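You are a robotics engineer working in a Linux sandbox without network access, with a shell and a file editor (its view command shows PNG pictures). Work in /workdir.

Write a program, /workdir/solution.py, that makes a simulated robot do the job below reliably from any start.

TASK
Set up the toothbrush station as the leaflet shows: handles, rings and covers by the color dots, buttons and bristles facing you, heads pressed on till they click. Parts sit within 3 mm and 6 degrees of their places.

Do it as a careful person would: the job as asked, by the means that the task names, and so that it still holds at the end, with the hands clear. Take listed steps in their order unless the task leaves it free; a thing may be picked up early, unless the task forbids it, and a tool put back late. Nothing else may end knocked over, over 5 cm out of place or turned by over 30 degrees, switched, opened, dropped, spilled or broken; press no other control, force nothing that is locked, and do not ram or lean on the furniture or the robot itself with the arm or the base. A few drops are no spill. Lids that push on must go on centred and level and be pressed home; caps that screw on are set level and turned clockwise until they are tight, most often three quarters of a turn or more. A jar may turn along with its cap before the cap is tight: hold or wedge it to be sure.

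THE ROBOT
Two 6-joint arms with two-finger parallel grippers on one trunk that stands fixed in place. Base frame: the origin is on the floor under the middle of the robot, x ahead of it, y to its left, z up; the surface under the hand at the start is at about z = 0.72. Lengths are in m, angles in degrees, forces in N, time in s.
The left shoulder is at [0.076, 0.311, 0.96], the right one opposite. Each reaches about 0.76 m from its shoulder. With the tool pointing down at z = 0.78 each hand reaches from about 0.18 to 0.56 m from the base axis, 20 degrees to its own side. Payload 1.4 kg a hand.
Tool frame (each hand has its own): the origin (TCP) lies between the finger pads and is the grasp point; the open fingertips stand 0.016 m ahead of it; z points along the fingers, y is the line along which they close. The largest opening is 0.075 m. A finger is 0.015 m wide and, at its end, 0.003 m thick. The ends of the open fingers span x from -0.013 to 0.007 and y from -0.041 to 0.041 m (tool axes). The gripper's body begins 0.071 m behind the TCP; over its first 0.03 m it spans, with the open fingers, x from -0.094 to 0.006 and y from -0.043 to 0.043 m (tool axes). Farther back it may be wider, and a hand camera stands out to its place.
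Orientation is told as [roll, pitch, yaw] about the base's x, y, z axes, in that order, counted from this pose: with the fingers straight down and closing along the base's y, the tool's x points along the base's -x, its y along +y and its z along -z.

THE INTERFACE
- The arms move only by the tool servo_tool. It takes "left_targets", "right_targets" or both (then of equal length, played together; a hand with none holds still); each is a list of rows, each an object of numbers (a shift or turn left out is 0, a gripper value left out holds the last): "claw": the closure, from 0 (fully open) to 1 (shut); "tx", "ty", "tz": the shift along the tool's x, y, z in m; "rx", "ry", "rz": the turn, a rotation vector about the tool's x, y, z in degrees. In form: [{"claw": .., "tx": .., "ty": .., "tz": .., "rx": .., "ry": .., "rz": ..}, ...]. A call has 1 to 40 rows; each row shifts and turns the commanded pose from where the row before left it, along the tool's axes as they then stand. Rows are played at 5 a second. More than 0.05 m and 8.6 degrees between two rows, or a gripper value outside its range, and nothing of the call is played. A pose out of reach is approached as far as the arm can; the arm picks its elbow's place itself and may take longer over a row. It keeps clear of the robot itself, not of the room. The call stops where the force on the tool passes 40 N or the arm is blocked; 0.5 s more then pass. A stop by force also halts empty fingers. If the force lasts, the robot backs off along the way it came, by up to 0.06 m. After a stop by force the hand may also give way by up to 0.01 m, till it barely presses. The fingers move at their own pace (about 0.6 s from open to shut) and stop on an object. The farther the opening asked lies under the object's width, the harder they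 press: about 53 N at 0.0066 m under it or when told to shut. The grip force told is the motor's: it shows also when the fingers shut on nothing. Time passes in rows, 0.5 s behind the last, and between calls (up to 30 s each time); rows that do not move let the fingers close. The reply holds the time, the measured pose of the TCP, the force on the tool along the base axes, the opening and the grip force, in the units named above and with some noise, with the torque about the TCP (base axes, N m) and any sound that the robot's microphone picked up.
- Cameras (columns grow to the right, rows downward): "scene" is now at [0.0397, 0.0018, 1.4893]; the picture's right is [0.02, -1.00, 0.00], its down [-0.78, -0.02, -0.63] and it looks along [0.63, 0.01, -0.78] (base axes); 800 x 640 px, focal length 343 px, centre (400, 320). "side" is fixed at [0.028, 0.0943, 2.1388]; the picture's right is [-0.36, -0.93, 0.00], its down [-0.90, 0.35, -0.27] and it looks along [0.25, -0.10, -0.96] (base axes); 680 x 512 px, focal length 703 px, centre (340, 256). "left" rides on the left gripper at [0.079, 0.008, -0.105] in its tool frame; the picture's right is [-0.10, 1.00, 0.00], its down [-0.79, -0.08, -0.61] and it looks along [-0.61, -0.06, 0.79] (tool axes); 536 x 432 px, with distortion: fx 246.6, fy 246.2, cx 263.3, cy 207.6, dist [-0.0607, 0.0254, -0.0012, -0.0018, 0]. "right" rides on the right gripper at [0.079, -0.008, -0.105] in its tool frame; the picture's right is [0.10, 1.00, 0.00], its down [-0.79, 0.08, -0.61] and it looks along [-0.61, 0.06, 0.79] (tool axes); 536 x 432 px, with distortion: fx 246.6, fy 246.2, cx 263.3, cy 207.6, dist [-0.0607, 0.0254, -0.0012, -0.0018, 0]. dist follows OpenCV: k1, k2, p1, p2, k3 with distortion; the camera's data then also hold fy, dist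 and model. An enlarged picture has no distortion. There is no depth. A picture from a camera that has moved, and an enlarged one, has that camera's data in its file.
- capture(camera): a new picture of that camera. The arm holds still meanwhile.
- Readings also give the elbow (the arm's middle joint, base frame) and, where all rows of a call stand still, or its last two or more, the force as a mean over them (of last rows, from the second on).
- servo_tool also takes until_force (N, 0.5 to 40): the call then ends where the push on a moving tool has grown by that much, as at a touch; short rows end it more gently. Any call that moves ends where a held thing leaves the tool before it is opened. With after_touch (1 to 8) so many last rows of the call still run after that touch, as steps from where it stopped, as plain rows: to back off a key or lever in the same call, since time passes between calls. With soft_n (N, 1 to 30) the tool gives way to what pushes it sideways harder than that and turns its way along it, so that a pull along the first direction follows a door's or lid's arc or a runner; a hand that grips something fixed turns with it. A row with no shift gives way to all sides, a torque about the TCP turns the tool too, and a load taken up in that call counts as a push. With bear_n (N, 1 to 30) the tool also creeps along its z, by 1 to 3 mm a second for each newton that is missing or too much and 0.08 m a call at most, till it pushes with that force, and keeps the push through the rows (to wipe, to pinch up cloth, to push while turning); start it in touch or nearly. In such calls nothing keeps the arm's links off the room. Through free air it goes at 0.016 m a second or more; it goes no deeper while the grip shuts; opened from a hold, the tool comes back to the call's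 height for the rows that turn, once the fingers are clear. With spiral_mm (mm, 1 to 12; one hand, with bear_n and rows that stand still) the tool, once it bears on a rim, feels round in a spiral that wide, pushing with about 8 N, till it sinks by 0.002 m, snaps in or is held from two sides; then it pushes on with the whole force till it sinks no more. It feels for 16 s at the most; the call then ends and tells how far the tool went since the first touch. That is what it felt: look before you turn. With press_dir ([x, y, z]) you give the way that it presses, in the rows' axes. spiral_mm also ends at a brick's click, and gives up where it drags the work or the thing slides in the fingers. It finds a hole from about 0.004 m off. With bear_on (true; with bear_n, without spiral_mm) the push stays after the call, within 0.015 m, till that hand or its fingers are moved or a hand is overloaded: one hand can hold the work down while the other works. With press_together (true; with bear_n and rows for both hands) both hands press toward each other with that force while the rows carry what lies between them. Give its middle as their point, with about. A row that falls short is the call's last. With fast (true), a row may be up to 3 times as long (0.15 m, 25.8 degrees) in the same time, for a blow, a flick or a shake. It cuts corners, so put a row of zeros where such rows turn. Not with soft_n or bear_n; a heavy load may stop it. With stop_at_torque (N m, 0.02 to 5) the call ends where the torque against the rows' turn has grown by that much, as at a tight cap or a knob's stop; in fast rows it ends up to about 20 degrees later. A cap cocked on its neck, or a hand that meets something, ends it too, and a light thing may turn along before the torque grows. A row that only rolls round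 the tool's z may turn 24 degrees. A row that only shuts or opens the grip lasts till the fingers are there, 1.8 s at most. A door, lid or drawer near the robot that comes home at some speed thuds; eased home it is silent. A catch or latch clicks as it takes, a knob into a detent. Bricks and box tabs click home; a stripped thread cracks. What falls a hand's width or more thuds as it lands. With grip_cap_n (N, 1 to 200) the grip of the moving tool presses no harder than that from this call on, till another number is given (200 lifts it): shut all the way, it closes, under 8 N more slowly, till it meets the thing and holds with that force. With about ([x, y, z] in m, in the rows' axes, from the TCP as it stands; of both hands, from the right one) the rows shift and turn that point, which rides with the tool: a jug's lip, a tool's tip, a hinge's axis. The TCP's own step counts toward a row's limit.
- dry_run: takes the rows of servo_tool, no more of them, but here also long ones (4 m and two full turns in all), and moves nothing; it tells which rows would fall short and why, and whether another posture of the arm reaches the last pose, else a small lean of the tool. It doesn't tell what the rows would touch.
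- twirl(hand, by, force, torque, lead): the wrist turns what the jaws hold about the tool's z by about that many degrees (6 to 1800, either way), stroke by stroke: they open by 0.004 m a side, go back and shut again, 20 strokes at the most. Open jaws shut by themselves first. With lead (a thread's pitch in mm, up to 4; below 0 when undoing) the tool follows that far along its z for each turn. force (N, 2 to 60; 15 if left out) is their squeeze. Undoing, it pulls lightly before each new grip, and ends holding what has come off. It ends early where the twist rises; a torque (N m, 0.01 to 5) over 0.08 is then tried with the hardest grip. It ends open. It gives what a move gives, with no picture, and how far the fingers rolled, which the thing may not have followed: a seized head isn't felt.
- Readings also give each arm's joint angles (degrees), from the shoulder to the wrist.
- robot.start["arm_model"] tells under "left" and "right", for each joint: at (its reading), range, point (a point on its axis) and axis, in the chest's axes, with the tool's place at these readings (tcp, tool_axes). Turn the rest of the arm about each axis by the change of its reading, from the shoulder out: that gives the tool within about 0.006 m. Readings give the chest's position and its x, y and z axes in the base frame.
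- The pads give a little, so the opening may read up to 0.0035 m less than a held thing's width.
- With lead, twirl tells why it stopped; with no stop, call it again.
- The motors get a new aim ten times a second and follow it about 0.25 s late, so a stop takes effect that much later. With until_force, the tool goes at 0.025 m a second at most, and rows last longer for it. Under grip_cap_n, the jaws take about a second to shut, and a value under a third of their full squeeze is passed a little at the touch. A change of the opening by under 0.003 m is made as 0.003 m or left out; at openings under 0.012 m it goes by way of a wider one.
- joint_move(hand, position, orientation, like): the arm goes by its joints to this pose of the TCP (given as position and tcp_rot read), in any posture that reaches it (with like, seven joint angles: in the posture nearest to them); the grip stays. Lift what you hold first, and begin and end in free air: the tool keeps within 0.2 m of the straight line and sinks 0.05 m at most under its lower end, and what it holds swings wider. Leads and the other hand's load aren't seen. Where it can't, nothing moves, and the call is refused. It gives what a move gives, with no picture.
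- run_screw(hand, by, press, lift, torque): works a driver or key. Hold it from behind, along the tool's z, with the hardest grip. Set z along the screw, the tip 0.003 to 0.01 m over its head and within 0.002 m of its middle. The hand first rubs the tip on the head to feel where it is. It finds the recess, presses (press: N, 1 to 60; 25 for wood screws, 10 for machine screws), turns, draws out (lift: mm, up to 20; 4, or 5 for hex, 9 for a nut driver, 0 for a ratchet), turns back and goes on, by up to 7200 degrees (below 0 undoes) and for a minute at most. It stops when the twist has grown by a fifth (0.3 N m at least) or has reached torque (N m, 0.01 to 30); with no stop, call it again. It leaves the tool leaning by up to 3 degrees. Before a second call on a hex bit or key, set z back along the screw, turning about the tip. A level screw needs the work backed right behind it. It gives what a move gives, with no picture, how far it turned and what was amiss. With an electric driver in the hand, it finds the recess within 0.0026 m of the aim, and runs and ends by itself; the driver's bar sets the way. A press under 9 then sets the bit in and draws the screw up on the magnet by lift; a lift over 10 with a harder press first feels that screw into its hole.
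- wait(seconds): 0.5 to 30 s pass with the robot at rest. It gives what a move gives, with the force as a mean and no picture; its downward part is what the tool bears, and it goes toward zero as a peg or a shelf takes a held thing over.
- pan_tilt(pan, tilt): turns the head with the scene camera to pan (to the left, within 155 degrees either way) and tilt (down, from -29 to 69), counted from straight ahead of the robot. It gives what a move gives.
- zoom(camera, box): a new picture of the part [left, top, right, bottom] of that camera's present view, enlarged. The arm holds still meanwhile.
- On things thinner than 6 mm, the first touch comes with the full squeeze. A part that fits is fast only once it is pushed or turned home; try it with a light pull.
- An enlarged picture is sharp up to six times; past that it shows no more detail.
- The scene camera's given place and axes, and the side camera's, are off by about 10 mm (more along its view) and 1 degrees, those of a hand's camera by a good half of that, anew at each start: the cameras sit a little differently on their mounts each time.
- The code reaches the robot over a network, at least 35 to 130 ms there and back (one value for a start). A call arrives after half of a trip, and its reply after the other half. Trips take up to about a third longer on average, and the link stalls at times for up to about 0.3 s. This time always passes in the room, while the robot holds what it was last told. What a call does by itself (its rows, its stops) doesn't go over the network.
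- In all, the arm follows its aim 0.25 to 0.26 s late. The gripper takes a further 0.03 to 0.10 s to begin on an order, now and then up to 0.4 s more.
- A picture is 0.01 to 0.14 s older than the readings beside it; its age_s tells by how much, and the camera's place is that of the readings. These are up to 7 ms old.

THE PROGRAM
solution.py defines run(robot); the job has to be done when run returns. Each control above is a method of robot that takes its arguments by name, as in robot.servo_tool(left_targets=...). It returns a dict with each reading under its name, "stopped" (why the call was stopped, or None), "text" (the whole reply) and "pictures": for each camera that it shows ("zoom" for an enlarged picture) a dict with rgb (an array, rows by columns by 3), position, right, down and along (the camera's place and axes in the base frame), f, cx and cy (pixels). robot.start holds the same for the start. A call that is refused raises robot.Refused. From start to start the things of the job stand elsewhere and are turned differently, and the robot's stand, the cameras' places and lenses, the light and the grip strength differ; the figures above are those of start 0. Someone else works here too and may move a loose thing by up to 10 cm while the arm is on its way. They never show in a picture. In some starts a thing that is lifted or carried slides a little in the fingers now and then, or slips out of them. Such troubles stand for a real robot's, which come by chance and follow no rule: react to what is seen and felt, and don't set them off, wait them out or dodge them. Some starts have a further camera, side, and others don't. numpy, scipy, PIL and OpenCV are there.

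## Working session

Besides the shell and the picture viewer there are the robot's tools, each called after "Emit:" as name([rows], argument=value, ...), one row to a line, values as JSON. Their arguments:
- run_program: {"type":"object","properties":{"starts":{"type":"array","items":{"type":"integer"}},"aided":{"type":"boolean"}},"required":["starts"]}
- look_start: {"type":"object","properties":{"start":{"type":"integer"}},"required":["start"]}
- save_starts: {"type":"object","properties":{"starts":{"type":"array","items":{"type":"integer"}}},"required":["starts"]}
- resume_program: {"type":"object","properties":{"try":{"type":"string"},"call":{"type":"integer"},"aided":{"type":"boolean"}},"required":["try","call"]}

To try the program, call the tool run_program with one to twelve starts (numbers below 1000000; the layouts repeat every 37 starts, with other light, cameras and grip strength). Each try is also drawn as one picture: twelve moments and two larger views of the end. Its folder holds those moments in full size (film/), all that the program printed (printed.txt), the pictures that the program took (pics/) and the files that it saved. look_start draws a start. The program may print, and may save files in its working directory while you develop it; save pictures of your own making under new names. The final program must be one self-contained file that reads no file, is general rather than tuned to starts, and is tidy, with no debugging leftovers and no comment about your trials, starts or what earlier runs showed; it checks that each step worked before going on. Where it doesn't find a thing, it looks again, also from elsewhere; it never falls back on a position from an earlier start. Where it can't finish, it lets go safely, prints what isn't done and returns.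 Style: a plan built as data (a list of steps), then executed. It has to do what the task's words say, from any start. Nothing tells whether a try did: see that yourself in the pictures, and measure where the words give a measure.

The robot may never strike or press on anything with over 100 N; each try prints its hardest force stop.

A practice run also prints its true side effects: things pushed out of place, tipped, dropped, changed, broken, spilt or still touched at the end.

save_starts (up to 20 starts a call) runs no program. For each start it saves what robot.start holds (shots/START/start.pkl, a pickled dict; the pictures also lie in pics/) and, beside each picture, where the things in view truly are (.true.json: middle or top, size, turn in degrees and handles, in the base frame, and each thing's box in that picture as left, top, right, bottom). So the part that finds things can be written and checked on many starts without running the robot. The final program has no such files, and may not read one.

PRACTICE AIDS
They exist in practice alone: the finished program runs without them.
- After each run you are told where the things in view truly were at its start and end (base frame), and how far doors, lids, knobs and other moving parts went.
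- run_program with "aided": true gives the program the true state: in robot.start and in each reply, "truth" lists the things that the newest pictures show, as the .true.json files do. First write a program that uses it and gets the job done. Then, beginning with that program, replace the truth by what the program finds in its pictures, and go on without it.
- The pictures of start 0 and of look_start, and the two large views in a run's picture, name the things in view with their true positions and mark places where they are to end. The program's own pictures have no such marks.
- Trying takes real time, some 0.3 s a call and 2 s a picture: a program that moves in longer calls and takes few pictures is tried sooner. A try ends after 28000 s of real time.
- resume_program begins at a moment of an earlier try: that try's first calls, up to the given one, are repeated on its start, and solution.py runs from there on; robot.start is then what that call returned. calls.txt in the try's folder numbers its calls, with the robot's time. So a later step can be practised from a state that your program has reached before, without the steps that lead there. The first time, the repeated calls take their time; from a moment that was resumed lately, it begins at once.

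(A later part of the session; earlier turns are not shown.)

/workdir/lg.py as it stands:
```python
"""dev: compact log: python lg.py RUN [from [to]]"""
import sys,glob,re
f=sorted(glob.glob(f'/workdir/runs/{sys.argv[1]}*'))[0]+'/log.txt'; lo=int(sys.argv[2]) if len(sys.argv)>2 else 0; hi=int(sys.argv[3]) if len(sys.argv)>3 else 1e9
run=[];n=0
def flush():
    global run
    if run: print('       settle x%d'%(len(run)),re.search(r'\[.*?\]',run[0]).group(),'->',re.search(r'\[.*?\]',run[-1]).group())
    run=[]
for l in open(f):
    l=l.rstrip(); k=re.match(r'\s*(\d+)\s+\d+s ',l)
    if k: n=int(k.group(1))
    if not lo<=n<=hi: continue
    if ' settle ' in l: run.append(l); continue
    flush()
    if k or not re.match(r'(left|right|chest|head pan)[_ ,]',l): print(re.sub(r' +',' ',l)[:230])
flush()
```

```bash
cd /workdir && cat src/50_arm.py && cat src/32_kinds.py
```

```text
# ---------------------------------------------------------------- one arm

ROW_SHIFT, ROW_TURN, ROWS_PER_CALL = 48.0, 8.2, 40
LEVERS = np.radians([430, 450, 380, 260, 200, 110])     # mm at the hand for a degree of each joint
STIFFNESS = np.radians([80, 80, 80, 10, 10, 10]) * 1000     # N mm per degree

HIDDEN_GIVE = 0.1       # what a joint yields beyond its reading, as a share of its command's lead

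# Friction holds a joint still while its command lies within a band, in degrees.  The band widens
# and sags with the lever of the hand's weight about the joint.
HAND_WEIGHT_AT = np.array([-30, 0, -100])
FRICTION = np.array([0.47, 0.0, 0.78, 0.82, 0.88, 0.76])
FRICTION_PER_LEVER = np.array([0, 3.25, 1.3, 4.3, 4.3, 4.3]) / 1000
SAG_PER_LEVER = np.array([0, 0.5, 0.6, 0.4, 0.4, 0.4]) / 1000

# A one-row pulse of its command moves a joint by a share of what lies somewhat beyond that band.
PULSE_EXTRA = np.array([0.06, 0.12, 0.15, 0.24, 0.3, 0.29])
PULSE_SHARE = np.array([0.44, 0.75, 0.63, 0.46, 0.48, 0.53])
PULSE_SCATTER = np.array([0.16, 0.35, 0.25, 0.11, 0.08, 0.06])

# What the readings leave out: the base's shift and turn, lasting and passing joint offsets.
ERROR_SIZES = np.array([14, 14, 14, 0.8, 0.8, 1.2] + [0.6, 0.6, 0.6, 3, 3, 3] + [0.25, 0.25, 0.25, 0.5, 0.5, 0.4])
PASSING = slice(12, 18)


def camera_pose(picture):
    axes = np.c_[picture["right"], picture["down"], picture["along"]]
    left, _, right = np.linalg.svd(axes)
    return pose(left @ right, 1000 * np.asarray(picture["position"]))


def tool_reading(reply, name):
    roll, pitch, yaw = reply[name + "_tcp_rot"]
    place = shift(*1000 * np.asarray(reply[name + "_position"]))
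    return place @ turn(Z, yaw) @ turn(Y, pitch) @ turn(X, roll) @ FINGERS_DOWN


def span(a, b):
    """Roughly how far the hand travels between two postures."""
    return norm((a - b) * LEVERS)


class Arm:
    """Where an arm truly is, as far as pictures have shown, and how to make it go elsewhere."""

    def __init__(self, robot, name):
        self.robot, self.name, self.side = robot, name, SIDES[name]
        self.base = np.eye(4)
        self.error, self.covariance = np.zeros(len(ERROR_SIZES)), np.diag(ERROR_SIZES ** 2)
        self.lag, self.pulse_lag = np.zeros((2, 6)), np.array([-PULSE_EXTRA, PULSE_EXTRA])
        self.links = [Frame(pieces=pieces) for pieces in link_pieces()]
        self.tool = self.links[-1]
        self.fingers = [Frame(parent=self.tool, pieces=finger_pieces(side)) for side in (1, -1)]
        self.link_bunches = {link: in_bunches(balls) for link, balls in link_balls(self.side).items()}
        self.finger_bunches = [in_bunches(finger_balls(side)) for side in (1, -1)]
        self.held, self.way_back, self.sounds = None, None, []
        self.command = tool_reading(robot.start, name)
        self.joints = solve_joints(self.side, self.command)
        self.absorb(robot.start)
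        self.lens = robot.capture(camera=name)["pictures"][name]
        self.camera = Frame(inverse(self.reading) @ camera_pose(self.lens), self.tool)

    def links_at(self, joints, error=None):
        error = self.error if error is None else error
        base = from_twist(error[:6]) @ self.base
        return [base @ link for link in link_poses(self.side, joints + error[6:12] + error[PASSING])]

    def tool_at(self, joints, error=None):
        return self.links_at(joints, error)[-1]

    def joints_for(self, tool):
        base = from_twist(self.error[:6]) @ self.base
        return solve_joints(self.side, inverse(base) @ tool) - self.error[6:12] - self.error[PASSING]

    def error_slope(self):
        back = inverse(self.tool_at(self.joints))
        return np.array([to_twist(back @ self.tool_at(self.joints, self.error + step)) * 100
                         for step in np.eye(len(self.error)) / 100]).T

    def refresh(self):
        for frame, link in zip(self.links, self.links_at(self.joints)):
            frame.local = link
        for finger, side in zip(self.fingers, (1, -1)):
            finger.local = shift(y=side * self.opening / 2)
        slope = self.error_slope()
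        self.tool.covariance = slope @ self.covariance @ slope.T

    def absorb(self, reply):
        """Take in new readings; the farther the arm went, the less its passing errors are known."""
        self.reply = reply
        self.sounds.append(reply.get("heard") or "")
        self.reading = tool_reading(reply, self.name)
        self.opening = 1000 * reply[self.name + "_grip_width"]
        before, self.joints = self.joints, solve_joints(self.side, self.reading)
        kept = np.ones(len(self.error))
        kept[PASSING] = np.exp(-0.01 - span(before, self.joints) / 500)
        self.error = self.error * kept
        self.covariance = self.covariance * np.outer(kept, kept) + np.diag((1 - kept ** 2) * ERROR_SIZES ** 2)
        self.refresh()

    def distrust(self):
        """Allow for passing errors several times as large as usual."""
        self.covariance[PASSING, PASSING] += np.diag((4 * ERROR_SIZES[PASSING]) ** 2)
        self.refresh()

    def learn(self):
        """Take what a fit has found out about the tool's pose into the arm's errors."""
        slope = self.error_slope()
        before = slope @ self.covariance @ slope.T
        gain = self.covariance @ slope.T @ np.linalg.inv(before)
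        for _ in range(3):
            self.error = self.error + gain @ to_twist(inverse(self.tool_at(self.joints)) @ self.tool.local)
        self.covariance = self.covariance - gain @ (before - self.tool.covariance) @ gain.T
        self.refresh()

    def rows_to(self, targets):
        rows, last = [], self.command
        for target in targets:
            step = to_twist(inverse(last) @ target)
            count = int(max(norm(step[:3]) / ROW_SHIFT, norm(step[3:]) / ROW_TURN)) + 1
            stops = [between(last, target, share) for share in np.linspace(0, 1, count + 1)]
            for start, end in zip(stops, stops[1:]):
                values = to_twist(inverse(start) @ end) / (1000, 1000, 1000, 1, 1, 1)
                rows.append((dict(zip(("tx", "ty", "tz", "rx", "ry", "rz"), values.tolist())), end))
            last = target
        return rows

    def play(self, commands, opening=None, **options):
        """Send a list of joint commands, one for each row."""
        rows = self.rows_to(link_poses(self.side, commands)[-1])
        if opening is not None:
            rows[0][0]["claw"] = float(np.clip(1 - opening / WIDEST, 0, 1))
        calls = -(-len(rows) // ROWS_PER_CALL)
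        for indices in np.array_split(np.arange(len(rows)), calls):
            try:
                reply = self.robot.servo_tool(**{self.name + "_targets": [rows[i][0] for i in indices]}, **options)
                self.command = rows[indices[-1]][1]
                self.absorb(reply)
                reasons = [reply["stopped"]] + [reply[key] for key in reply if "out of reach" in key]
            except self.robot.Refused as refusal:
                reasons = [f"refused, {refusal}"]
            if any(reasons):
                self.relax()
                raise Trouble(f"the {self.name} arm stopped: {next(filter(None, reasons))}")

    def relax(self, stopped=True):
        """Command the arm to be where it is.  A stop has done nearly that, should this be refused."""
        here = self.reading
        if stopped:
            self.command = here
        keys = ("position", "tcp_rot", "joint angles")
        position, orientation, like = (self.reply[f"{self.name}_{key}"] for key in keys)
        with suppress(self.robot.Refused):
            self.absorb(self.robot.joint_move(hand=self.name, position=position, orientation=orientation, like=like))
            self.command = here

    def commanded(self):
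        return solve_joints(self.side, self.command)

    def levers(self, joints, point):
        """How far a point of the tool rises for a radian of each joint."""
        tools = link_poses(self.side, joints[..., None, :] + np.eye(7, 6) / 100)[-1]
        heights = apply(tools, point)[..., 2]
        return np.degrees(heights[..., :6] - heights[..., 6:]) * 100

    def band(self, joints):
        """The least and the greatest lead of their commands at which the joints stand still."""
        levers = self.levers(joints, HAND_WEIGHT_AT)
        middle, half = SAG_PER_LEVER * levers, FRICTION + FRICTION_PER_LEVER * abs(levers)
        if self.held is not None:
            centre = apply(self.held.local, Z * self.held.kind.height / 2)
            middle += self.held.kind.weight * self.levers(joints, centre) / STIFFNESS
        return np.array([middle - half + self.lag[0], middle + half + self.lag[1]])

    def neutral(self, joints):
        return joints + self.band(joints).mean(0)

    def rest(self):
        self.play([self.neutral(self.joints)] * 2)

    def grip(self, opening, **options):
        self.play([self.commanded()], opening, **options)

    def follow(self, path, free=False):
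        """Go through postures, one a row, leading each joint by as much as it trails.

        How much that is, is learned from the moves that end in free air.
        """
        steps = np.diff(np.vstack([self.joints, path]), axis=0)
        forward, band = (1 + np.tanh(steps / 0.04)) / 2, self.band(path)
        leading = path + band[0] * (1 - forward) + band[1] * forward
        commands = np.vstack([leading, leading[-1], self.neutral(path[-1])])
        self.play(np.where(steps.any(0), commands, self.commanded()))
        note("data", "follow", self, steps[-4:], leading[-1], path[-1], free)
        sure = free & (abs(steps[-4:].sum(0)) > 1.2)
        for way, moved in enumerate((steps[-1] < -0.1, steps[-1] > 0.1)):
            self.lag[way] += 0.15 * (sure & moved) * np.clip(path[-1] - self.joints, -0.4, 0.4)

    def nudge(self, change):
        """Move some joints by up to a degree, by a pulse of their command."""
        before, chosen, ways = self.joints, change != 0, ((change > 0).astype(int), np.arange(6))
        pulse = before + (self.band(before) + self.pulse_lag)[ways] + change / PULSE_SHARE
        after = self.neutral(before + change)
        self.play(np.where(chosen, [pulse, after, after], self.commanded()))
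        note("data", "nudge", self, before, pulse, change)
        self.pulse_lag[ways] += chosen * np.clip(0.35 * (before + change - self.joints) / PULSE_SHARE, -0.25, 0.25)
        self.pulse_lag = np.clip(self.pulse_lag, -1.5, 1.5)

    def motions(self, local):
        """The twist of a frame on the tool, in its own axes, for a degree of each joint."""
        back, moved = inverse(self.tool_at(self.joints) @ local), self.tool_at(self.joints + np.eye(6) / 100)
        return np.array([to_twist(back @ tool @ local) * 100 for tool in moved]).T

    def settle(self, local, goal, weights, rounds=6):
        """Bring a frame on the tool to a goal, by nudging the joints that spoil least.

        The weights (6x6) turn the frame's offset from the goal into errors that may be up to 1.
        Returns how many nudges it took.
        """
        for done in range(rounds):
            errors = weights @ to_twist(inverse(goal) @ self.tool.world() @ local)
            slope, options = weights @ self.motions(local), []
            for chosen in product((0, 1), repeat=6):
                columns = slope * chosen
                change = -np.linalg.solve(columns.T @ columns + 0.2 * np.eye(6), columns.T @ errors)
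                left = np.r_[errors + slope @ change, 0.4 * change, (columns * PULSE_SCATTER).ravel()]
                options.append((left @ left + 0.03 * sum(chosen), change))
            expected, change = min(options, key=lambda option: option[0])
            note("settle", errors, change)
            if errors @ errors < max(1, 1.25 * expected):
                return done
            self.nudge(change / max(1, abs(change).max()))
        return rounds

    def sink(self, local, level):
        """Lower a frame on the tool to a level by the shoulder alone, which keeps it on a known arc."""
        for extra in (0.1, 0.4, 0.7):
            missing = (self.tool.world() @ local)[2, 3] - level
            if missing > 1.2:
                change = extra - missing / np.radians(self.levers(self.joints, local[:3, 3])[1])
                self.follow(self.joints + np.outer(np.linspace(0, change, 4)[1:], np.eye(6)[1]))

    def pushing(self, joints, local, force):
        """The command that makes a frame on the tool, in a posture, push along its own -z with a force."""
        lead = -(1 + HIDDEN_GIVE) * force * np.degrees(self.motions(local)[2]) / STIFFNESS
        low, high = self.band(joints)
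        return joints + (low + high) / 2 + (high - low) / 2 * np.tanh(2 * lead) + lead

    def load(self):
        if self.held is not None:
            return in_bunches(np.vstack([solid.moved(self.held.local).balls() for solid in self.held.solids]))

    def gaps(self, joints, solids, opening=None, load=None):
        """How near the arm, and what it carries (bunches in the tool's frame), come to the solids."""
        links = self.links_at(np.nan_to_num(joints))
        half = np.asarray(self.opening if opening is None else opening) / 2
        placed = [(links[link], bunches) for link, bunches in self.link_bunches.items()]
        placed += [(links[-1] @ shift(y=side * half), bunches) for side, bunches in zip((1, -1), self.finger_bunches)]
        if load is not None:
            placed.append((links[-1], load))
        return clearance(placed, solids)

    def sight(self, tools, solids):
        """How near the solids come to the camera's line of sight to the fingers, for poses of the tool."""
        eye = self.camera.local[:3, 3]
        return clearance([(tools, in_bunches(ball_row(0.2 * eye, 0.85 * eye, 6)))], solids)

    def trunk(self):
        """The robot's own body, as this arm has to keep clear of it."""
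        solids = [box((-300, 162), (-424, 424), (500, 853), slack=-5), box((-300, 30), (-70, 70), (850, 1600))]
        solids += [rod(62, 850, 1000).moved(shift(62, 300 * side)) for side in (1, -1)]
        return [solid.moved(from_twist(self.error[:6]) @ self.base) for solid in solids]

    def solids(self):
        """The arm as an obstacle for the other one."""
        boxes = [(link, *np.c_[piece.points.min(0), piece.points.max(0)])
                 for link in self.links for piece in link.pieces]
        boxes += [(self.tool, (-70, 8), (-60, 60), (-62, 16)), (self.tool, (66, 110), (-28, 28), (-142, -98))]
        return [box(xs, ys, zs, slack=-8).moved(link.world()) for link, xs, ys, zs in boxes]


# ---------------------------------------------------------------- the parts

@dataclass(frozen=True)
class Kind:
    """What is known of a kind of part.  Its origin is the middle of its lower end."""

    pieces: object
    solids: tuple
    period: float                       # turn about its axis that changes nothing; 0 if round
    holds: tuple                        # heights at which the pads take it, best first
    squeeze: float
    seat: float = -HOLE_DEPTH           # height of its origin over the station's top or a handle's foot
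    gate: float = HOLE_DEPTH            # how far over its seat it has to be lined up
    play: float = 0.6                   # how well it has to be lined up there
    lean: float = 4.5                   # how far it may seem to lean in its place
    flats: float = 15.0                 # angle between the directions that the fingers may close along
    bites: tuple = (10, 7, 5)           # how far the fingertips may reach past the hold
    across: float = -3.0                # where the hold lies across the pads, along the tool's x
    pitch: float = 25.0                 # best lean of the fingers from its axis
    weight: float = 0.1
    give: float = 0.0                   # share by which that squeeze flattens it
    stand: Solid = None                 # the rails or the peg that it is laid out on
    peg: float = 0.0                    # how high that holds it over the mat
    rests: tuple = ("upright", "lying", "leaning")

    @property
    def height(self):
        return max(solid.at[2, 3] + solid.half[2] for solid in self.solids)

    @property
    def hover(self):
        """How far over its seat it is clear of what takes it."""
        return max(self.gate, (SHAFT_TOP - self.seat) * (self.seat > 0)) + 14


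SHOULDER_TOP, COLLAR_TOP, SHAFT_TOP = 122.0, 128.5, 146.8
BUTTONS = (58, 95)
ANY_REST = (*Kind.rests, "upside down")
BRUSH_ORDER = ("handle", "ring", "head", "cover")
FRONT_ORDER = ("floss", "tube", "cup", "timer")
KINDS = {
    "handle": Kind(handle_pieces, (rod(13, 0, SHOULDER_TOP), rod(4.5, SHOULDER_TOP, SHAFT_TOP)), 360,
                   (68, 76, 60, 52, 44, 108), 40, pitch=55, weight=0.8,
                   stand=box((10, 85), (-26, 26), (0, 4), slack=7)),
    "tube": Kind(tube_pieces,
                 (rod(14, 0, 40), box((-11, 11), (-18, 18), (40, 66), 8), box((-7, 7), (-20.6, 20.6), (66, 99.5))),
                 180, (48, 56, 36, 12), 13, flats=90, pitch=35, weight=0.3, give=0.078),
    "cup": Kind(cup_pieces, (rod(20.1, 0, 48),), 0, (41, 33, 12), 10, play=0.5, rests=ANY_REST),
    "floss": Kind(floss_pieces, (box((-7.9, 7.9), (-19.7, 19.7), (0, 49.8)),), 180, (41, 33, 22, 10), 20,
                  play=0.45, flats=90),
    "timer": Kind(timer_pieces, (rod(10, 0, 70),), 0, (66, 56, 46, 35, 24, 14, 4), 18, rests=ANY_REST),
    "cover": Kind(cover_pieces, (rod(12.5, 0, 31),), 0, (19, 25, 12), 14, COLLAR_TOP + 38, 28,
                  play=0.8, lean=2, rests=ANY_REST),
    "head": Kind(head_pieces, (rod(8, 0, 66),), 360, (18,), 45, COLLAR_TOP, SHAFT_TOP - COLLAR_TOP,
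                 pitch=5, stand=rod(3, 0, 15, slack=4)),
    "ring": Kind(ring_pieces, (rod(10, 0, 6),), 0, (3.5,), 14, SHOULDER_TOP, COLLAR_TOP - SHOULDER_TOP,
                 bites=(3.5, 2), across=0.5, pitch=20, stand=rod(5, 0, 14, slack=4), peg=8,
                 rests=("upright", "leaning")),
}


class Part(Frame):
    """One thing to set up.  Its state is "unseen", "loose", "held" or "placed"."""

    def __init__(self, sort, colour=None):
        self.sort, self.colour, self.kind = sort, colour, KINDS[sort]
        super().__init__(pieces=self.kind.pieces(colour), solids=self.kind.solids)
        self.state, self.touched, self.home = "unseen", False, None
        self.missed = []                # the hand's poses in the failed tries to take it
        self.reluctance = {1: 0, -1: 0}     # an added cost of setting it aside on the left and on the right

    def __str__(self):
        return f"the {self.colour} {self.sort}" if self.colour else f"the {self.sort}"

    def middle(self):
        return apply(self.world(), Z * self.kind.height / 2)

    def spin(self, degrees):
        """Turn the model about its axis; the doubt stays as it lies in the world."""
        both = np.kron(np.eye(2), turn(Z, degrees)[:3, :3])
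        self.local, self.covariance = self.local @ turn(Z, degrees), both.T @ self.covariance @ both

    def flatten(self, across=(0, 0, 0)):
        """Shape the model as a grip along one of its own directions does; without one, as it is when free."""
        if self.kind.give:
            narrowing = np.eye(3) - self.kind.give * np.outer(across, across)
            self.pieces = [Piece(piece.colour, piece.points @ narrowing, facing=piece.facing)
                           for piece in self.kind.pieces(self.colour)]

    def settle_in(self, heading=None):
        """Count it as placed: squarely in its home, and turned as it is unless told otherwise."""
        self.attach(self.home.host())
        self.reset(self.home.local @ turn(Z, heading_of(self.local) if heading is None else heading), 0.3, 0.7)
        self.state = "placed"

    def lose(self):
        self.flatten()
        self.attach(None)
        self.state = "unseen"

    def movable(self):
        """Whether it may be set aside: what still waits on its peg or rails had better stay there."""
        return self.state == "loose" and (self.touched or self.kind.stand is None)
```

```bash
cd /workdir && cat src/70_grasps.py && python lg.py 035_start83 585 680 | cut -c1-220
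```

```text
# ---------------------------------------------------------------- choosing grasps

PITCHES = np.r_[-170:50:10, 50:90:5, 90:181:10]
AROUND = np.arange(0, 360, 15)
FINGERTIP = FINGER[0, 0]
SPARE_OPENING = 14.0
LIFT, FIRST_LOOK = 36.0, 10.0
TIGHT, TIGHTEST = 2.0, -2.0
DETOUR = 14.0           # the cost of putting something down and taking it again
STEEPEST_PRESS = 36.0
SPOTS = [(x, y * side) for y in (462, 540) for x in (0, -75, 75) for side in (1, -1)]


def beyond(value, scale):
    """A cost that sets in softly where a value turns positive."""
    return (np.maximum(value, 0) / scale) ** 2


@dataclass
class Place:
    """Where a part can be put: its "home" in a hole or on a stack of parts, or aside on the table."""

    local: np.ndarray
    stack: tuple = ()
    manner: str = "home"        # else "upright" or "lying"
    crowding: float = 0.0

    def host(self):
        return self.stack[0] if self.stack else None

    def pose(self):
        return self.host().world() @ self.local if self.stack else self.local

    def frames(self, kind):
        """The ways to turn a part there."""
        if self.manner != "lying":
            return self.pose() @ turn(Z, AROUND)
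        lying = turn(Z, AROUND - AROUND % 30) @ turn(Y, 90) @ turn(Z, 12 * AROUND)
        return shift(z=kind.solids[0].half[0]) @ self.pose() @ lying @ shift(z=-kind.height / 2)

    def detours(self, part, sides):
        """The cost of what is left to do, for each side that the part is held from and each frame."""
        if self.manner == "lying":
            return 2 * DETOUR + self.crowding + abs(wrap(AROUND)) / 15 + np.zeros((len(sides), 1))
        off = abs(wrap(AROUND - sides[:, None], part.kind.period or 15))
        if self.manner == "upright":
            return np.full(off.shape, DETOUR + self.crowding + 12 * (part.sort == "head"))
        return np.where(off < 1, 0, np.inf if part.sort == "floss" else DETOUR + off / 20)

    def takes(self, part, lenience=0.0):
        """Whether a part, as last seen, sits here as it should."""
        off = inverse(self.pose()) @ part.world()
        askew = abs(wrap(heading_of(off), part.kind.period)) if part.kind.period else 0
        return (norm(off[:2, 3]) < 2.5 + lenience and abs(off[2, 3]) < 2.5 + lenience
                and angle_between(off[:3, 2], Z) < part.kind.lean * (1 + lenience / 4) and askew < 3 + 1.5 * lenience)


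@dataclass
class Grasp:
    arm: Arm
    hold: np.ndarray        # the tool's pose in the part's frame
    opening: float
    cost: float
    tools: np.ndarray       # poses that the hand goes through, taking the part and putting it


def spots_for(scene, part):
    """Free places on the table."""
    others = [solid for thing in scene.seen() if thing.state != "held" for solid in thing.placed_solids()]
    places = []
    for x, y in SPOTS:
        room = min(solid.distance(np.array([x, y, MAT_Z])) for solid in others + scene.table.solids[1:])
        for manner in ("upright", "lying")[:1 + (part.sort != "ring")] * int(room > 45):
            places.append(Place(shift(x, y, TABLE_Z), (), manner,
                                1 + beyond(130 - room, 40) + part.reluctance[np.sign(y)]))
    return places


def standoff(part, holds):
    """How far back along the fingers the hand is clear of the part."""
    balls = np.vstack([solid.balls() for solid in part.solids])
    x, _, z = np.moveaxis(apply(inverse(holds), balls[:, :3]), -1, 0)
    return FINGERTIP + 8 - ((z - balls[:, 3]) * (abs(x + 8) < 22 + balls[:, 3])).min(-1)


def manners_for(part, arm):
    """Tool poses on a part from one side, their costs for each side, and the opening for each side."""
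    kind = part.kind
    pitch, height, bite = np.array(list(product(PITCHES, kind.holds, kind.bites)), float).T
    manners = shift(z=height) @ aimed(0, pitch) @ shift(x=-kind.across, z=bite - FINGERTIP)
    costs = 0.06 * abs(height - kind.holds[0]) + 0.4 * (kind.bites[0] - bite)
    costs[clearance([(manners, arm.link_bunches[6])], kind.solids) < 5] = np.inf
    costs = costs[:, None] + np.where(AROUND % kind.flats == 0, 0, np.inf)
    if part.sort == "handle":
        costs[np.outer((BUTTONS[0] < height) & (height < BUTTONS[1]), abs(wrap(AROUND, 180)) > 45)] = np.inf
    widths = np.ptp(turn(Z, AROUND)[:, :3, 1] @ np.vstack([piece.points for piece in part.pieces]).T, axis=1)
    return manners, costs, widths + SPARE_OPENING


def pitch_of(holds):
    return np.degrees(np.arctan2(-holds[..., 2, 0], -holds[..., 2, 2]))


def can_press(holds):
    return angle_between(holds[..., :3, 2], -Z) < STEEPEST_PRESS


def setting_costs(arm, part, holds):
    """How badly each hold suits setting the part in: its foot has to show, and a head be pressed."""
    eye, foot = (holds @ arm.camera.local)[..., :3, 3], inverse(holds @ arm.camera.local)[..., :3, 3]
    costs = (((pitch_of(holds) - part.kind.pitch) / 25) ** 2).clip(0, 6)
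    costs += beyond(angle_between(foot, Z) - 28, 5) + beyond(35 - angle_between(eye, Z), 4)
    return costs + DETOUR * (part.sort == "head") * ~can_press(holds)


def posture_costs(arm, tools):
    joints = arm.joints_for(tools)
    margin = joint_margin(joints)
    costs = beyond(22 - margin, 9) + beyond(62 - joints[..., 2], 6) + (joints[..., 4:] - (90, 0)) ** 2 @ (1e-4, 1e-4)
    return joints, np.where(margin > 4, costs, np.inf)


def taking(tools, backs):
    """Poses that the hand passes to take a part: at it, coming in, and having lifted it."""
    return [tools, tools @ shift(z=-0.5 * backs), tools @ shift(z=-backs - FIRST_LOOK), shift(z=LIFT) @ tools]


def putting(kind, tools, backs):
    return [tools, tools @ shift(z=-0.5 * backs), tools @ shift(z=-backs), shift(z=kind.hover) @ tools]


def passage_costs(arm, passage, openings, obstacles, costs):
    """Adds to the costs what it costs to have the hand at the poses of each passage."""
    costs = costs + np.where(passage[0][..., 2, 2] < 0.3, 0.0, np.inf)
    open_ = np.isfinite(costs)
    openings = np.broadcast_to(openings, costs.shape)[open_]
    postures, own = zip(*(posture_costs(arm, tools[open_]) for tools in passage))
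    own = own[0] + 0.2 * sum(own[1:])
    for joints in postures:
        live = np.isfinite(own)
        if live.any():
            gaps = arm.gaps(joints[live], obstacles, openings[live])
            nearness = (12 / np.maximum(gaps, TIGHT)) ** 2 + 20 * (TIGHT - gaps).clip(0)
            own[live] += np.where(gaps > TIGHTEST, nearness, np.inf)
    costs[open_] += own
    return costs


def doubt_costs(arm, part, tools, obstacles):
    """The cost of taking a part where the camera can't see it, or in a way that has failed."""
    costs = 4.0 * (arm.sight(tools, obstacles) < 0)
    for missed in part.missed:
        apart = angle_between(tools[:, :3, 0], missed[:3, 0]) + angle_between(tools[:, :3, 2], missed[:3, 2])
        costs += 2.5 * (apart < 25)
    return costs


def choose_grasp(scene, part, places, ignored=(), added=()):
    """The best way to take a part for one of the places, as if some parts were gone or solids added."""
    best = Grasp(None, None, 0, np.inf, None)
    for arm in scene.arms if places else ():
        manners, costs, openings = manners_for(part, arm)
        holds, backs = turn(Z, AROUND) @ manners[:, None], standoff(part, manners)[:, None]
        obstacles = [*scene.obstacles(arm, [*part.chain(), *ignored]), *added]
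        tools = part.world() @ holds
        picking = passage_costs(arm, taking(tools, backs), openings, obstacles, costs)
        picking[np.isfinite(picking)] += doubt_costs(arm, part, tools[np.isfinite(picking)], obstacles)
        for place in places:
            before = picking[:, :, None] + place.detours(part, AROUND)
            if place.manner == "home":
                before += setting_costs(arm, part, manners)[:, None, None]
            sides, costs = before.argmin(1), before.min(1)
            tools = place.frames(part.kind) @ manners[:, None]
            costs = passage_costs(arm, putting(part.kind, tools, backs), openings[sides],
                                  scene.obstacles(arm, [part, *place.stack, *ignored]),
                                  np.where(costs < best.cost, costs, np.inf))
            manner, frame = np.unravel_index(np.argmin(costs), costs.shape)
            if costs[manner, frame] < best.cost:
                side, back = sides[manner, frame], backs[manner, 0]
                hold = holds[manner, side]
                passed = taking(part.world() @ hold, back) + putting(part.kind, tools[manner, frame], back)
                best = Grasp(arm, hold, openings[side], costs[manner, frame], np.array(passed))
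    return best


def choose_put(scene, arm, places, home):
    """The best place for the part in the hand, and the part's pose relative to that place.

    Of spots aside, that one is best from where the part gets to its home most easily.
    """
    part, options = arm.held, []
    hold = inverse(part.local)
    side = np.degrees(np.arctan2(-hold[0, 1], hold[1, 1]))
    for place in places:
        poses = place.frames(part.kind) @ turn(Z, -side * (place.manner == "lying"))
        costs = place.detours(part, np.zeros(1))[0] + (place.manner == "home") * setting_costs(arm, part, hold)
        costs = passage_costs(arm, putting(part.kind, poses @ hold, standoff(part, hold)), arm.opening + SPARE_OPENING,
                              scene.obstacles(arm, [part, *place.stack]), costs)
        options.append((costs.min(), place, inverse(place.pose()) @ poses[np.argmin(costs)]))
    options.sort(key=lambda option: option[0])
    if home is None or options[0][1] is home or not np.isfinite(options[0][0]):
        return options[0]

    def with_sequel(option):
        cost, place, turned = option
        there = Part(part.sort, part.colour)
        there.local = place.pose() @ turned
        return cost + min(choose_grasp(scene, there, [home], [part]).cost, 2 * DETOUR)
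    return min([option for option in options if option[1] is not home][:5], key=with_sequel)


def choose_viewpoint(scene, part, random):
    """An arm, and a pose from which its camera sees a part from near by; partly left to chance."""
    options = []
    for arm in scene.arms:
        tools = shift(*part.middle()) @ aimed(*corners(AROUND, (-20, 10, 40), (0,)).T[:2]) @ shift(z=-90)
        costs = passage_costs(arm, [tools], arm.opening, scene.obstacles(arm), random.uniform(0, 3, len(tools)))
        options.append((costs.min(), arm, tools[np.argmin(costs)]))
    cost, arm, tool = min(options, key=lambda option: option[0])
    if not np.isfinite(cost):
        raise Trouble(f"{part} is out of reach")
    return arm, tool


def find_blocker(scene, part, places, grasp, spared):
    """A loose part that had better be moved out of the way first, if there is one."""
    movable = [other for other in scene.parts if other.movable() and other is not part and other not in spared]
    if grasp.cost < DETOUR or not movable:
        return None
    freed = choose_grasp(scene, part, places, movable)
    if freed.cost + DETOUR * 0.6 >= grasp.cost:
        return None
    joints = freed.arm.joints_for(freed.tools)
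    return min(movable, key=lambda other: freed.arm.gaps(joints, other.placed_solids(), freed.opening).min())


def cost_behind_brushes(scene, part, home, ignored=()):
    """What it will cost to bring a part to its home once the brushes stand."""
    top = KINDS["cover"].seat + KINDS["cover"].height - HOLE_DEPTH
    brushes = [rod(13, 0, top).moved(shift(BRUSH_ROW, y)) for y in BRUSH_PLACES]
    gone = [other for other in scene.parts if other.sort in BRUSH_ORDER]
    return choose_grasp(scene, part, [home], [*gone, *ignored], brushes).cost


def would_be_hemmed_in(scene, part):
    near_station = part.state == "loose" and abs(part.middle()[1]) < 200
    return near_station and cost_behind_brushes(scene, part, part.home) > DETOUR


def rate_sides(scene, part):
    """Note how much harder than usual a part gets to its home from either side of the table."""
    for x, y in SPOTS[:2]:
        there, costs = Part(part.sort), []
        for heading in (0, 90)[:1 + bool(part.kind.period)]:
            there.local = shift(x, y, TABLE_Z) @ turn(Z, heading)
            costs.append(cost_behind_brushes(scene, there, part.home, scene.parts))
        part.reluctance[np.sign(y)] = np.clip(min(costs) - DETOUR / 2, 0, 2 * DETOUR)


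 586 795s look green head 0.76/157 | tool [0.0 0.0 0.0 0.0 0.0 0.0] green head [-0.1 0.0 0.5 -0.5 0.5 9.2]
 586 795s put green head 1.4 home [31.0 30.7 106.6] 0.0
 586 795s travel left 28 14.0
 590 800s look st 0.99/331 green head 0.69/191 green handle 0.78/333 green ring 0.74/114 | tool [0.1 0.0 -0.7 0.1 0.1 0.1] green head [0.1 -0.0 -0.1 0.1 1.0 0.6] green handle [0.1 -0.0 -0.0 -0.0 -0.2 0.0]
       settle x2 [0.7 0.5 -0.1 0.1 0.8 0.2] -> [-0.0 -0.3 -0.1 -0.1 1.0 0.0]
 591 802s aim green head 0 [0.0 0.0 0.0 0.0 0.0 0.0] [-7.4 1.4 6.6]
       settle x2 [1.1 0.2 -0.1 -0.0 -0.0 0.0] -> [0.2 -0.7 -0.2 -0.1 0.1 -0.3]
 596 807s look st 0.99/335 green head 0.72/128 green handle 0.80/317 green ring 0.78/112 | tool [-0.1 0.4 0.1 0.0 0.0 -0.1] green head [-0.0 0.0 -0.0 0.0 -0.0 -0.1] green handle [0.1 -0.0 0.0 -0.0 -0.0 0.0]
       settle x1 [0.1 -0.1 -0.2 -0.1 0.1 -0.3] -> [0.1 -0.1 -0.2 -0.1 0.1 -0.3]
 596 807s lined up green head [0.6 -0.4 3.8 -0.1 0.2 -0.5]
 599 809s look st 0.98/345 green head 0.71/180 green handle 0.83/290 green ring 0.79/100 | tool [-0.0 0.0 -0.2 0.0 0.0 0.0] green head [-0.0 0.0 0.0 -0.0 -0.2 0.3] green handle [0.1 0.0 -0.1 -0.0 0.0 -0.0]
 599 809s lowered green head [-0.4 0.2 -3.5 0.3 0.8 -0.3]
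 600 811s seated green head [2.6 -1.4 5.7 -0.2 0.0 -0.2] [0.9, -1.4, 1.9]
 601 812s press 3 [3.0, -2.0, 8.0] [30.1 30.7 111.6]
 602 814s press 7 [2.4, -2.0, 12.4] [29.5 31.1 110.0]
 603 815s press 10 [-0.3, 0.2, 12.2] [28.3 31.3 109.0]
 604 816s press 13 [0.5, -0.1, 15.0] [25.8 32.9 104.7]
 605 817s press 16 [1.8, -0.8, 19.2] [25.9 32.3 103.9]
 606 818s press 19 [2.0, -1.1, 20.6] [23.9 33.5 101.8]
 607 820s press 22 [1.0, -0.7, 23.3] [24.1 34.6 100.9]
 608 821s press 26 [1.6, -0.1, 27.2] [22.4 34.1 96.7]
 609 822s press 30 [2.7, -1.0, 31.8] [22.1 34.4 96.1]
 610 824s press 34 [3.5, -1.6, 34.5] [21.6 34.5 95.5]
 617 832s look st 0.99/228 green head 0.75/259 green handle 0.78/222 green ring 0.78/38 | tool [0.4 -0.6 0.0 -0.0 0.0 0.2] green head [-0.1 0.1 -0.9 -0.1 0.5 -0.9] green handle [0.1 -0.0 -0.0 0.1 0.1 0.5]
 617 832s placed green head [-0.1 0.1 -0.9 -0.1 0.5 -0.8]
 619 832s GRASP green head left cost 4.7 pitch 20 side -0 z 22 open 28 cpu 69
 620 834s travel left 28 14.1
 624 836s look green head 0.69/177 green handle 0.90/39 | tool [-0.6 0.3 -0.1 -0.1 -0.1 -0.0] green head [-0.1 -0.0 0.4 0.0 -0.1 0.0] green handle [0.0 -0.0 0.0 -0.0 -0.0 -0.0]
       settle x2 [-0.9 0.7 0.0 0.1 -0.1 0.1] -> [-0.4 -0.1 -0.1 0.3 0.1 0.1]
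 627 842s look green head 0.70/199 | tool [0.7 -0.4 0.5 0.0 0.1 0.1] green head [-0.0 0.3 0.2 -0.0 0.0 0.2]
       settle x2 [0.5 -1.2 0.2 0.1 0.1 0.1] -> [-0.0 -0.0 0.3 -0.0 -0.0 0.1]
 630 846s gripped green head 13.2 45.3
 632 848s look green head 0.75/157 | tool [0.0 0.0 0.0 0.0 0.0 0.0] green head [-1.0 0.1 0.7 -0.5 0.2 3.6]
 632 848s put green head 1.4 home [30.2 30.8 106.5] 0.0
 632 848s travel left 28 12.8
 636 851s look st 1.00/337 green head 0.70/168 green handle 0.13/234 green ring 0.08/105 | tool [-0.2 -0.3 0.0 0.1 -0.0 -0.1] green head [-0.0 0.0 0.2 -0.0 -1.7 -0.6] green handle [-0.0 0.0 0.0 -0.1 -0.0 0.0]
       settle x1 [-0.7 0.1 -0.5 0.1 -0.5 -0.1] -> [-0.7 0.1 -0.5 0.1 -0.5 -0.1]
 636 851s aim green head 0 [0.0 0.0 0.0 0.0 0.0 0.0] [-7.5 0.5 6.5]
       settle x2 [-1.9 0.3 -0.0 -0.0 0.1 -0.1] -> [-0.5 0.6 -0.0 -0.0 -0.0 0.0]
 641 855s look st 1.00/323 green head 0.83/106 green handle 0.15/227 green ring 0.10/99 | tool [0.3 -0.5 0.2 0.0 0.0 0.1] green head [0.1 -0.1 -0.1 -0.0 0.2 0.1] green handle [0.0 -0.0 0.0 0.3 0.0 -0.0]
       settle x6 [-0.8 1.1 -0.1 -0.2 0.1 0.0] -> [1.4 -0.9 -0.1 -0.3 -0.1 0.1]
 649 863s look st 0.99/326 green head 0.82/107 green handle 0.16/222 green ring 0.13/99 | tool [-0.1 -0.4 -0.3 0.1 -0.0 0.0] green head [-0.0 0.0 0.0 0.0 -0.1 -0.0] green handle [0.0 -0.0 -0.0 0.3 0.2 0.0]
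       settle x2 [-2.8 2.1 -0.1 -0.3 -0.0 -0.0] -> [0.1 0.7 -0.0 -0.4 -0.2 0.1]
 652 865s look st 1.00/326 green head 0.86/104 green handle 0.22/226 green ring 0.10/100 | tool [0.2 0.3 0.2 -0.1 0.1 0.0] green head [0.0 -0.0 -0.0 -0.0 -0.1 -0.0] green handle [-0.0 -0.0 0.0 0.3 0.0 -0.0]
       settle x3 [-0.3 2.7 -0.1 -0.5 -0.2 0.1] -> [-0.8 0.4 -0.0 -0.7 -0.2 0.2]
 656 868s look st 1.00/320 green head 0.84/104 green handle 0.24/212 green ring 0.08/99 | tool [0.1 0.3 0.2 -0.1 0.0 0.0] green head [-0.0 0.0 0.0 -0.0 -0.1 -0.0] green handle [-0.0 -0.0 0.0 0.2 -0.0 -0.0]
       settle x6 [-0.6 1.9 -0.1 -0.8 -0.2 0.2] -> [-0.6 0.5 -0.1 -0.9 -0.2 0.4]
 663 874s look st 0.99/316 green head 0.81/104 green handle 0.22/211 green ring 0.10/99 | tool [-0.3 0.2 0.4 -0.1 -0.1 -0.0] green head [0.1 -0.0 -0.0 -0.0 0.0 0.0] green handle [-0.0 -0.1 0.0 0.6 0.1 0.0]
 663 874s aim green head 0 [0.0 0.0 0.0 0.0 0.0 0.0] [-7.5 0.7 6.6]
       settle x1 [-0.1 0.6 -0.4 -0.1 0.1 0.1] -> [-0.1 0.6 -0.4 -0.1 0.1 0.1]
 667 879s look st 1.00/326 green head 0.68/112 green handle 0.18/181 green ring 0.14/86 | tool [-0.3 -0.3 -0.1 0.1 -0.1 -0.1] green head [0.0 0.0 -0.0 0.0 -0.0 0.0] green handle [0.0 -0.0 -0.0 0.3 0.1 -0.0]
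       settle x2 [-0.1 1.3 -0.3 -0.3 0.0 0.2] -> [-0.1 0.6 -0.3 -0.4 0.0 0.6]
 670 880s look st 1.00/326 green head 0.66/107 green handle 0.22/179 green ring 0.10/86 | tool [-0.0 0.1 0.0 -0.0 -0.0 0.0] green head [-0.0 0.0 0.0 0.0 0.1 -0.0] green handle [0.0 -0.0 0.0 0.2 0.0 -0.0]
 670 880s look st 0.99/354 green head 0.75/106 green handle 0.29/176 green ring 0.19/78 | tool [-1.7 1.3 5.6 0.2 0.1 -0.0] green head [-0.0 0.0 -0.0 0.1 0.9 -0.2] green handle [0.0 0.9 1.1 0.3 2.4 0.2]
       settle x2 [-0.3 1.8 -0.3 -0.5 0.0 0.6] -> [0.2 0.0 -0.3 -0.6 -0.0 0.1]
 673 882s look st 0.99/325 green head 0.67/110 green handle 0.23/183 green ring 0.09/86 | tool [-0.3 0.6 0.0 -0.1 -0.0 -0.0] green head [0.1 -0.0 -0.0 0.0 -0.1 0.0] green handle [0.0 -0.1 0.0 0.3 0.0 -0.0]
 673 882s look st 0.99/340 green head 0.84/108 green handle 0.36/177 green ring 0.19/71 | tool [-1.5 1.3 4.4 -0.0 0.0 -0.1] green head [0.4 -0.0 -0.4 0.2 0.5 0.1] green handle [0.1 -0.0 1.3 -0.3 3.0 0.4]
       settle x6 [-6.4 -0.1 -1.8 -0.3 -1.3 -0.1] -> [-3.2 2.5 -1.2 -0.2 -1.6 0.1]
```

```bash
cd /workdir && python lg.py 035_start83 680 1000 | grep -v "settle x" | grep -E "trouble|astray|TROUBLE|stop|put |travel|GRASP|press|placed|gripped" | cut -c1-220 | head -90; cat tmp/solution_dev.py; cat tmp/solution_drops.py; ls runs 2>/dev/null | tail -30
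```

```text
 714 930s press 3 [-5.4, 3.4, 4.9] [44.5 32.3 115.7]
 715 931s press 7 [-3.5, 2.4, 9.0] [42.3 32.4 114.8]
 716 932s press 10 [-3.1, 1.8, 13.5] [40.9 32.1 114.6]
 717 934s press 13 [-1.1, 1.8, 17.0] [40.1 32.2 114.0]
 718 935s press 16 [-1.4, 2.5, 19.8] [39.1 32.3 113.6]
 719 936s press 19 [-0.3, 1.6, 22.7] [30.1 32.6 111.5]
 720 937s press 22 [1.6, 0.2, 26.8] [28.8 32.5 108.2]
 721 938s press 26 [0.5, -1.2, 28.1] [26.4 32.6 106.5]
 722 940s press 30 [1.9, -2.2, 33.2] [21.4 31.4 105.8]
 723 940s EVENT heard: None stopped: stopped in row 1 (left hand): the force on the tool passed its limit at 68 N (the readings are from after the stop); the commanded pose is now the measured one widths 0.0132 0.0236
 723 940s EVENT odd: [('stops so far', '1, the hardest at 68 N')]
 724 941s EVENT odd: [('stops so far', '1, the hardest at 68 N')]
 724 941s TROUBLE the left arm stopped: stopped in row 1 (left hand): the force on the tool passed its limit at 68 N (the readings are from after the stop); the commanded pose is now the measured one
 725 942s EVENT odd: [('stops so far', '1, the hardest at 68 N')]
 726 946s EVENT odd: [('stops so far', '1, the hardest at 68 N')]
 727 946s put green head 1.4 home [30.0 31.0 106.5] 0.0
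 727 946s travel left 28 5.4
 728 948s EVENT odd: [('stops so far', '1, the hardest at 68 N')]
 729 949s EVENT odd: [('stops so far', '1, the hardest at 68 N')]
 732 951s EVENT odd: [('stops so far', '1, the hardest at 68 N')]
 733 953s EVENT odd: [('stops so far', '1, the hardest at 68 N')]
 734 954s EVENT odd: [('stops so far', '1, the hardest at 68 N')]
 735 955s EVENT odd: [('stops so far', '1, the hardest at 68 N')]
 736 956s EVENT odd: [('stops so far', '1, the hardest at 68 N')]
 737 958s EVENT odd: [('stops so far', '1, the hardest at 68 N')]
 740 960s EVENT odd: [('stops so far', '1, the hardest at 68 N')]
 743 962s EVENT odd: [('stops so far', '1, the hardest at 68 N')]
 744 963s EVENT odd: [('stops so far', '1, the hardest at 68 N')]
 745 964s EVENT odd: [('stops so far', '1, the hardest at 68 N')]
 746 965s EVENT odd: [('stops so far', '1, the hardest at 68 N')]
 749 967s EVENT odd: [('stops so far', '1, the hardest at 68 N')]
 750 968s EVENT odd: [('stops so far', '1, the hardest at 68 N')]
 751 970s EVENT odd: [('stops so far', '1, the hardest at 68 N')]
 754 972s EVENT odd: [('stops so far', '1, the hardest at 68 N')]
 757 974s EVENT odd: [('stops so far', '1, the hardest at 68 N')]
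 758 975s EVENT odd: [('stops so far', '1, the hardest at 68 N')]
 758 975s press 3 [-5.4, 3.3, 5.3] [25.1 36.8 112.0]
 759 977s EVENT odd: [('stops so far', '1, the hardest at 68 N')]
 759 977s press 7 [-4.6, 1.8, 8.6] [21.2 37.3 110.1]
 760 978s EVENT odd: [('stops so far', '1, the hardest at 68 N')]
 760 978s press 10 [-4.7, 2.2, 12.9] [15.2 38.0 107.3]
 761 979s EVENT odd: [('stops so far', '1, the hardest at 68 N')]
 761 979s press 13 [-3.5, 1.3, 14.5] [8.6 38.7 104.3]
 762 980s EVENT odd: [('stops so far', '1, the hardest at 68 N')]
 762 980s press 16 [2.1, -0.9, 3.4] [8.5 41.7 66.6]
 763 982s EVENT odd: [('stops so far', '1, the hardest at 68 N')]
 763 982s press 19 [1.9, -0.7, 4.0] [6.6 43.9 62.2]
 764 983s EVENT odd: [('stops so far', '1, the hardest at 68 N')]
 764 983s press 22 [2.6, -0.9, 4.0] [0.8 47.0 52.5]
 765 984s EVENT odd: [('stops so far', '1, the hardest at 68 N')]
 765 984s press 26 [1.5, -0.7, 2.9] [-14.0 55.0 37.5]
 766 985s EVENT odd: [('stops so far', '1, the hardest at 68 N')]
 766 985s press 30 [3.0, -0.7, 4.7] [-19.8 57.0 32.8]
 767 987s EVENT odd: [('stops so far', '1, the hardest at 68 N')]
 767 987s press 34 [2.6, -0.5, 5.4] [-30.9 63.7 23.6]
 768 988s EVENT odd: [('stops so far', '1, the hardest at 68 N')]
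 769 989s EVENT odd: [('stops so far', '1, the hardest at 68 N')]
 770 990s EVENT odd: [('stops so far', '1, the hardest at 68 N')]
 771 991s EVENT odd: [('stops so far', '1, the hardest at 68 N')]
 772 995s EVENT odd: [('stops so far', '1, the hardest at 68 N')]
 774 995s placed green head [0.0 0.0 0.0 0.0 0.0 -0.5]
 774 995s TROUBLE the green head doesn't show in its place
 775 995s travel left 28 4.3
 776 1002s EVENT odd: [('stops so far', '1, the hardest at 68 N')]
 777 1002s EVENT odd: [('stops so far', '1, the hardest at 68 N')]
 779 1002s GRASP green head NONE cpu 82
 779 1002s travel left 28 29.0
 780 1012s EVENT odd: [('stops so far', '1, the hardest at 68 N')]
 781 1013s EVENT odd: [('stops so far', '1, the hardest at 68 N')]
 783 1013s TROUBLE there is no way to take the green head as it seems to lie
 786 1013s travel left 28 28.4
 787 1026s EVENT odd: [('stops so far', '1, the hardest at 68 N')]
 788 1027s EVENT odd: [('stops so far', '1, the hardest at 68 N')]
 792 1027s GRASP green head left cost 244.5 pitch -110 side 90 z 17 open 29 BLOCKED by the cup cpu 92
 792 1027s GRASP cup left cost 17.1 pitch 30 side -75 z 44 open 54 cpu 93
 793 1035s EVENT odd: [('stops so far', '1, the hardest at 68 N')]
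 793 1035s travel left 28 22.6
 794 1040s EVENT odd: [('stops so far', '1, the hardest at 68 N')]
 795 1041s EVENT odd: [('stops so far', '1, the hardest at 68 N')]
 798 1044s EVENT odd: [('stops so far', '1, the hardest at 68 N')]
 800 1046s EVENT odd: [('stops so far', '1, the hardest at 68 N')]
 801 1047s EVENT odd: [('stops so far', '1, the hardest at 68 N')]
 802 1049s EVENT odd: [('stops so far', '1, the hardest at 68 N')]
 803 1050s EVENT odd: [('stops so far', '1, the hardest at 68 N')]
 803 1050s gripped cup 38.2 9.3
 804 1052s EVENT odd: [('stops so far', '1, the hardest at 68 N')]
 805 1052s put cup 15.4 upright [-75.0 540.0 -42.0] 120.0
 805 1052s travel left 28 26.2
 806 1054s EVENT odd: [('stops so far', '1, the hardest at 68 N')]
 807 1055s EVENT odd: [('stops so far', '1, the hardest at 68 N')]
import sys; sys.path.insert(0,'/workdir')
import devrun
def run(robot): devrun.whole(robot)
import sys; sys.path.insert(0,'/workdir')
import devrun
from devrun import *
def run(robot):
    rng=np.random.default_rng(int(abs(sum(robot.start['left_position'])*1e4+sum(robot.start['right_position'])*1e6)))
    sorts=list(rng.permutation(list(KINDS))[:4])
    todo={s:[int(rng.integers(4)) if s in BRUSH_ORDER else 0, float(rng.choice([0,rng.uniform(0.05,0.4),rng.uniform(0.4,1)]))] for s in sorts}
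    todo.setdefault('cover',[int(rng.integers(4)),float(rng.uniform(0.15,0.5))])
    hover=Job.hover
    def dropping(job,arm,place,turned):
        part=arm.held; t=todo.get(part.sort)
        if t:
            t[0]-=1
            if t[0]==-1:
                def follow(path,free=False):
                    del arm.follow
                    n=int(len(path)*t[1])
                    if n: arm.follow(path[:n])
                    w=arm.opening; arm.grip(min(75,w+14)); arm.rest(); arm.follow(tool_line(arm,arm.tool.world(),arm.tool.world()@shift(z=-35))) if t[1]<0.3 else 0; arm.grip(0); arm.rest()
                    note('trouble',Trouble(f'DROPPED {part} at {part.middle().round()} share {t[1]:.2f}'))
                    raise Trouble('the held thing left the tool')
                arm.follow=follow
        try: hover(job,arm,place,turned)
        finally: arm.__dict__.pop('follow',None)
    Job.hover=dropping
    devrun.whole(robot)
030_start139
030_start14
030_start28
030_start51
030_start65
031_start102
031_start139
031_start14
031_start28
031_start51
031_start65
032_start102
032_start139
032_start14
032_start28
032_start88
032_start92
033_start74
033_start76
033_start78
033_start80
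033_start83
033_start86
034_start0
035_start115
035_start123
035_start76
035_start83
035_start94
035_start98
```

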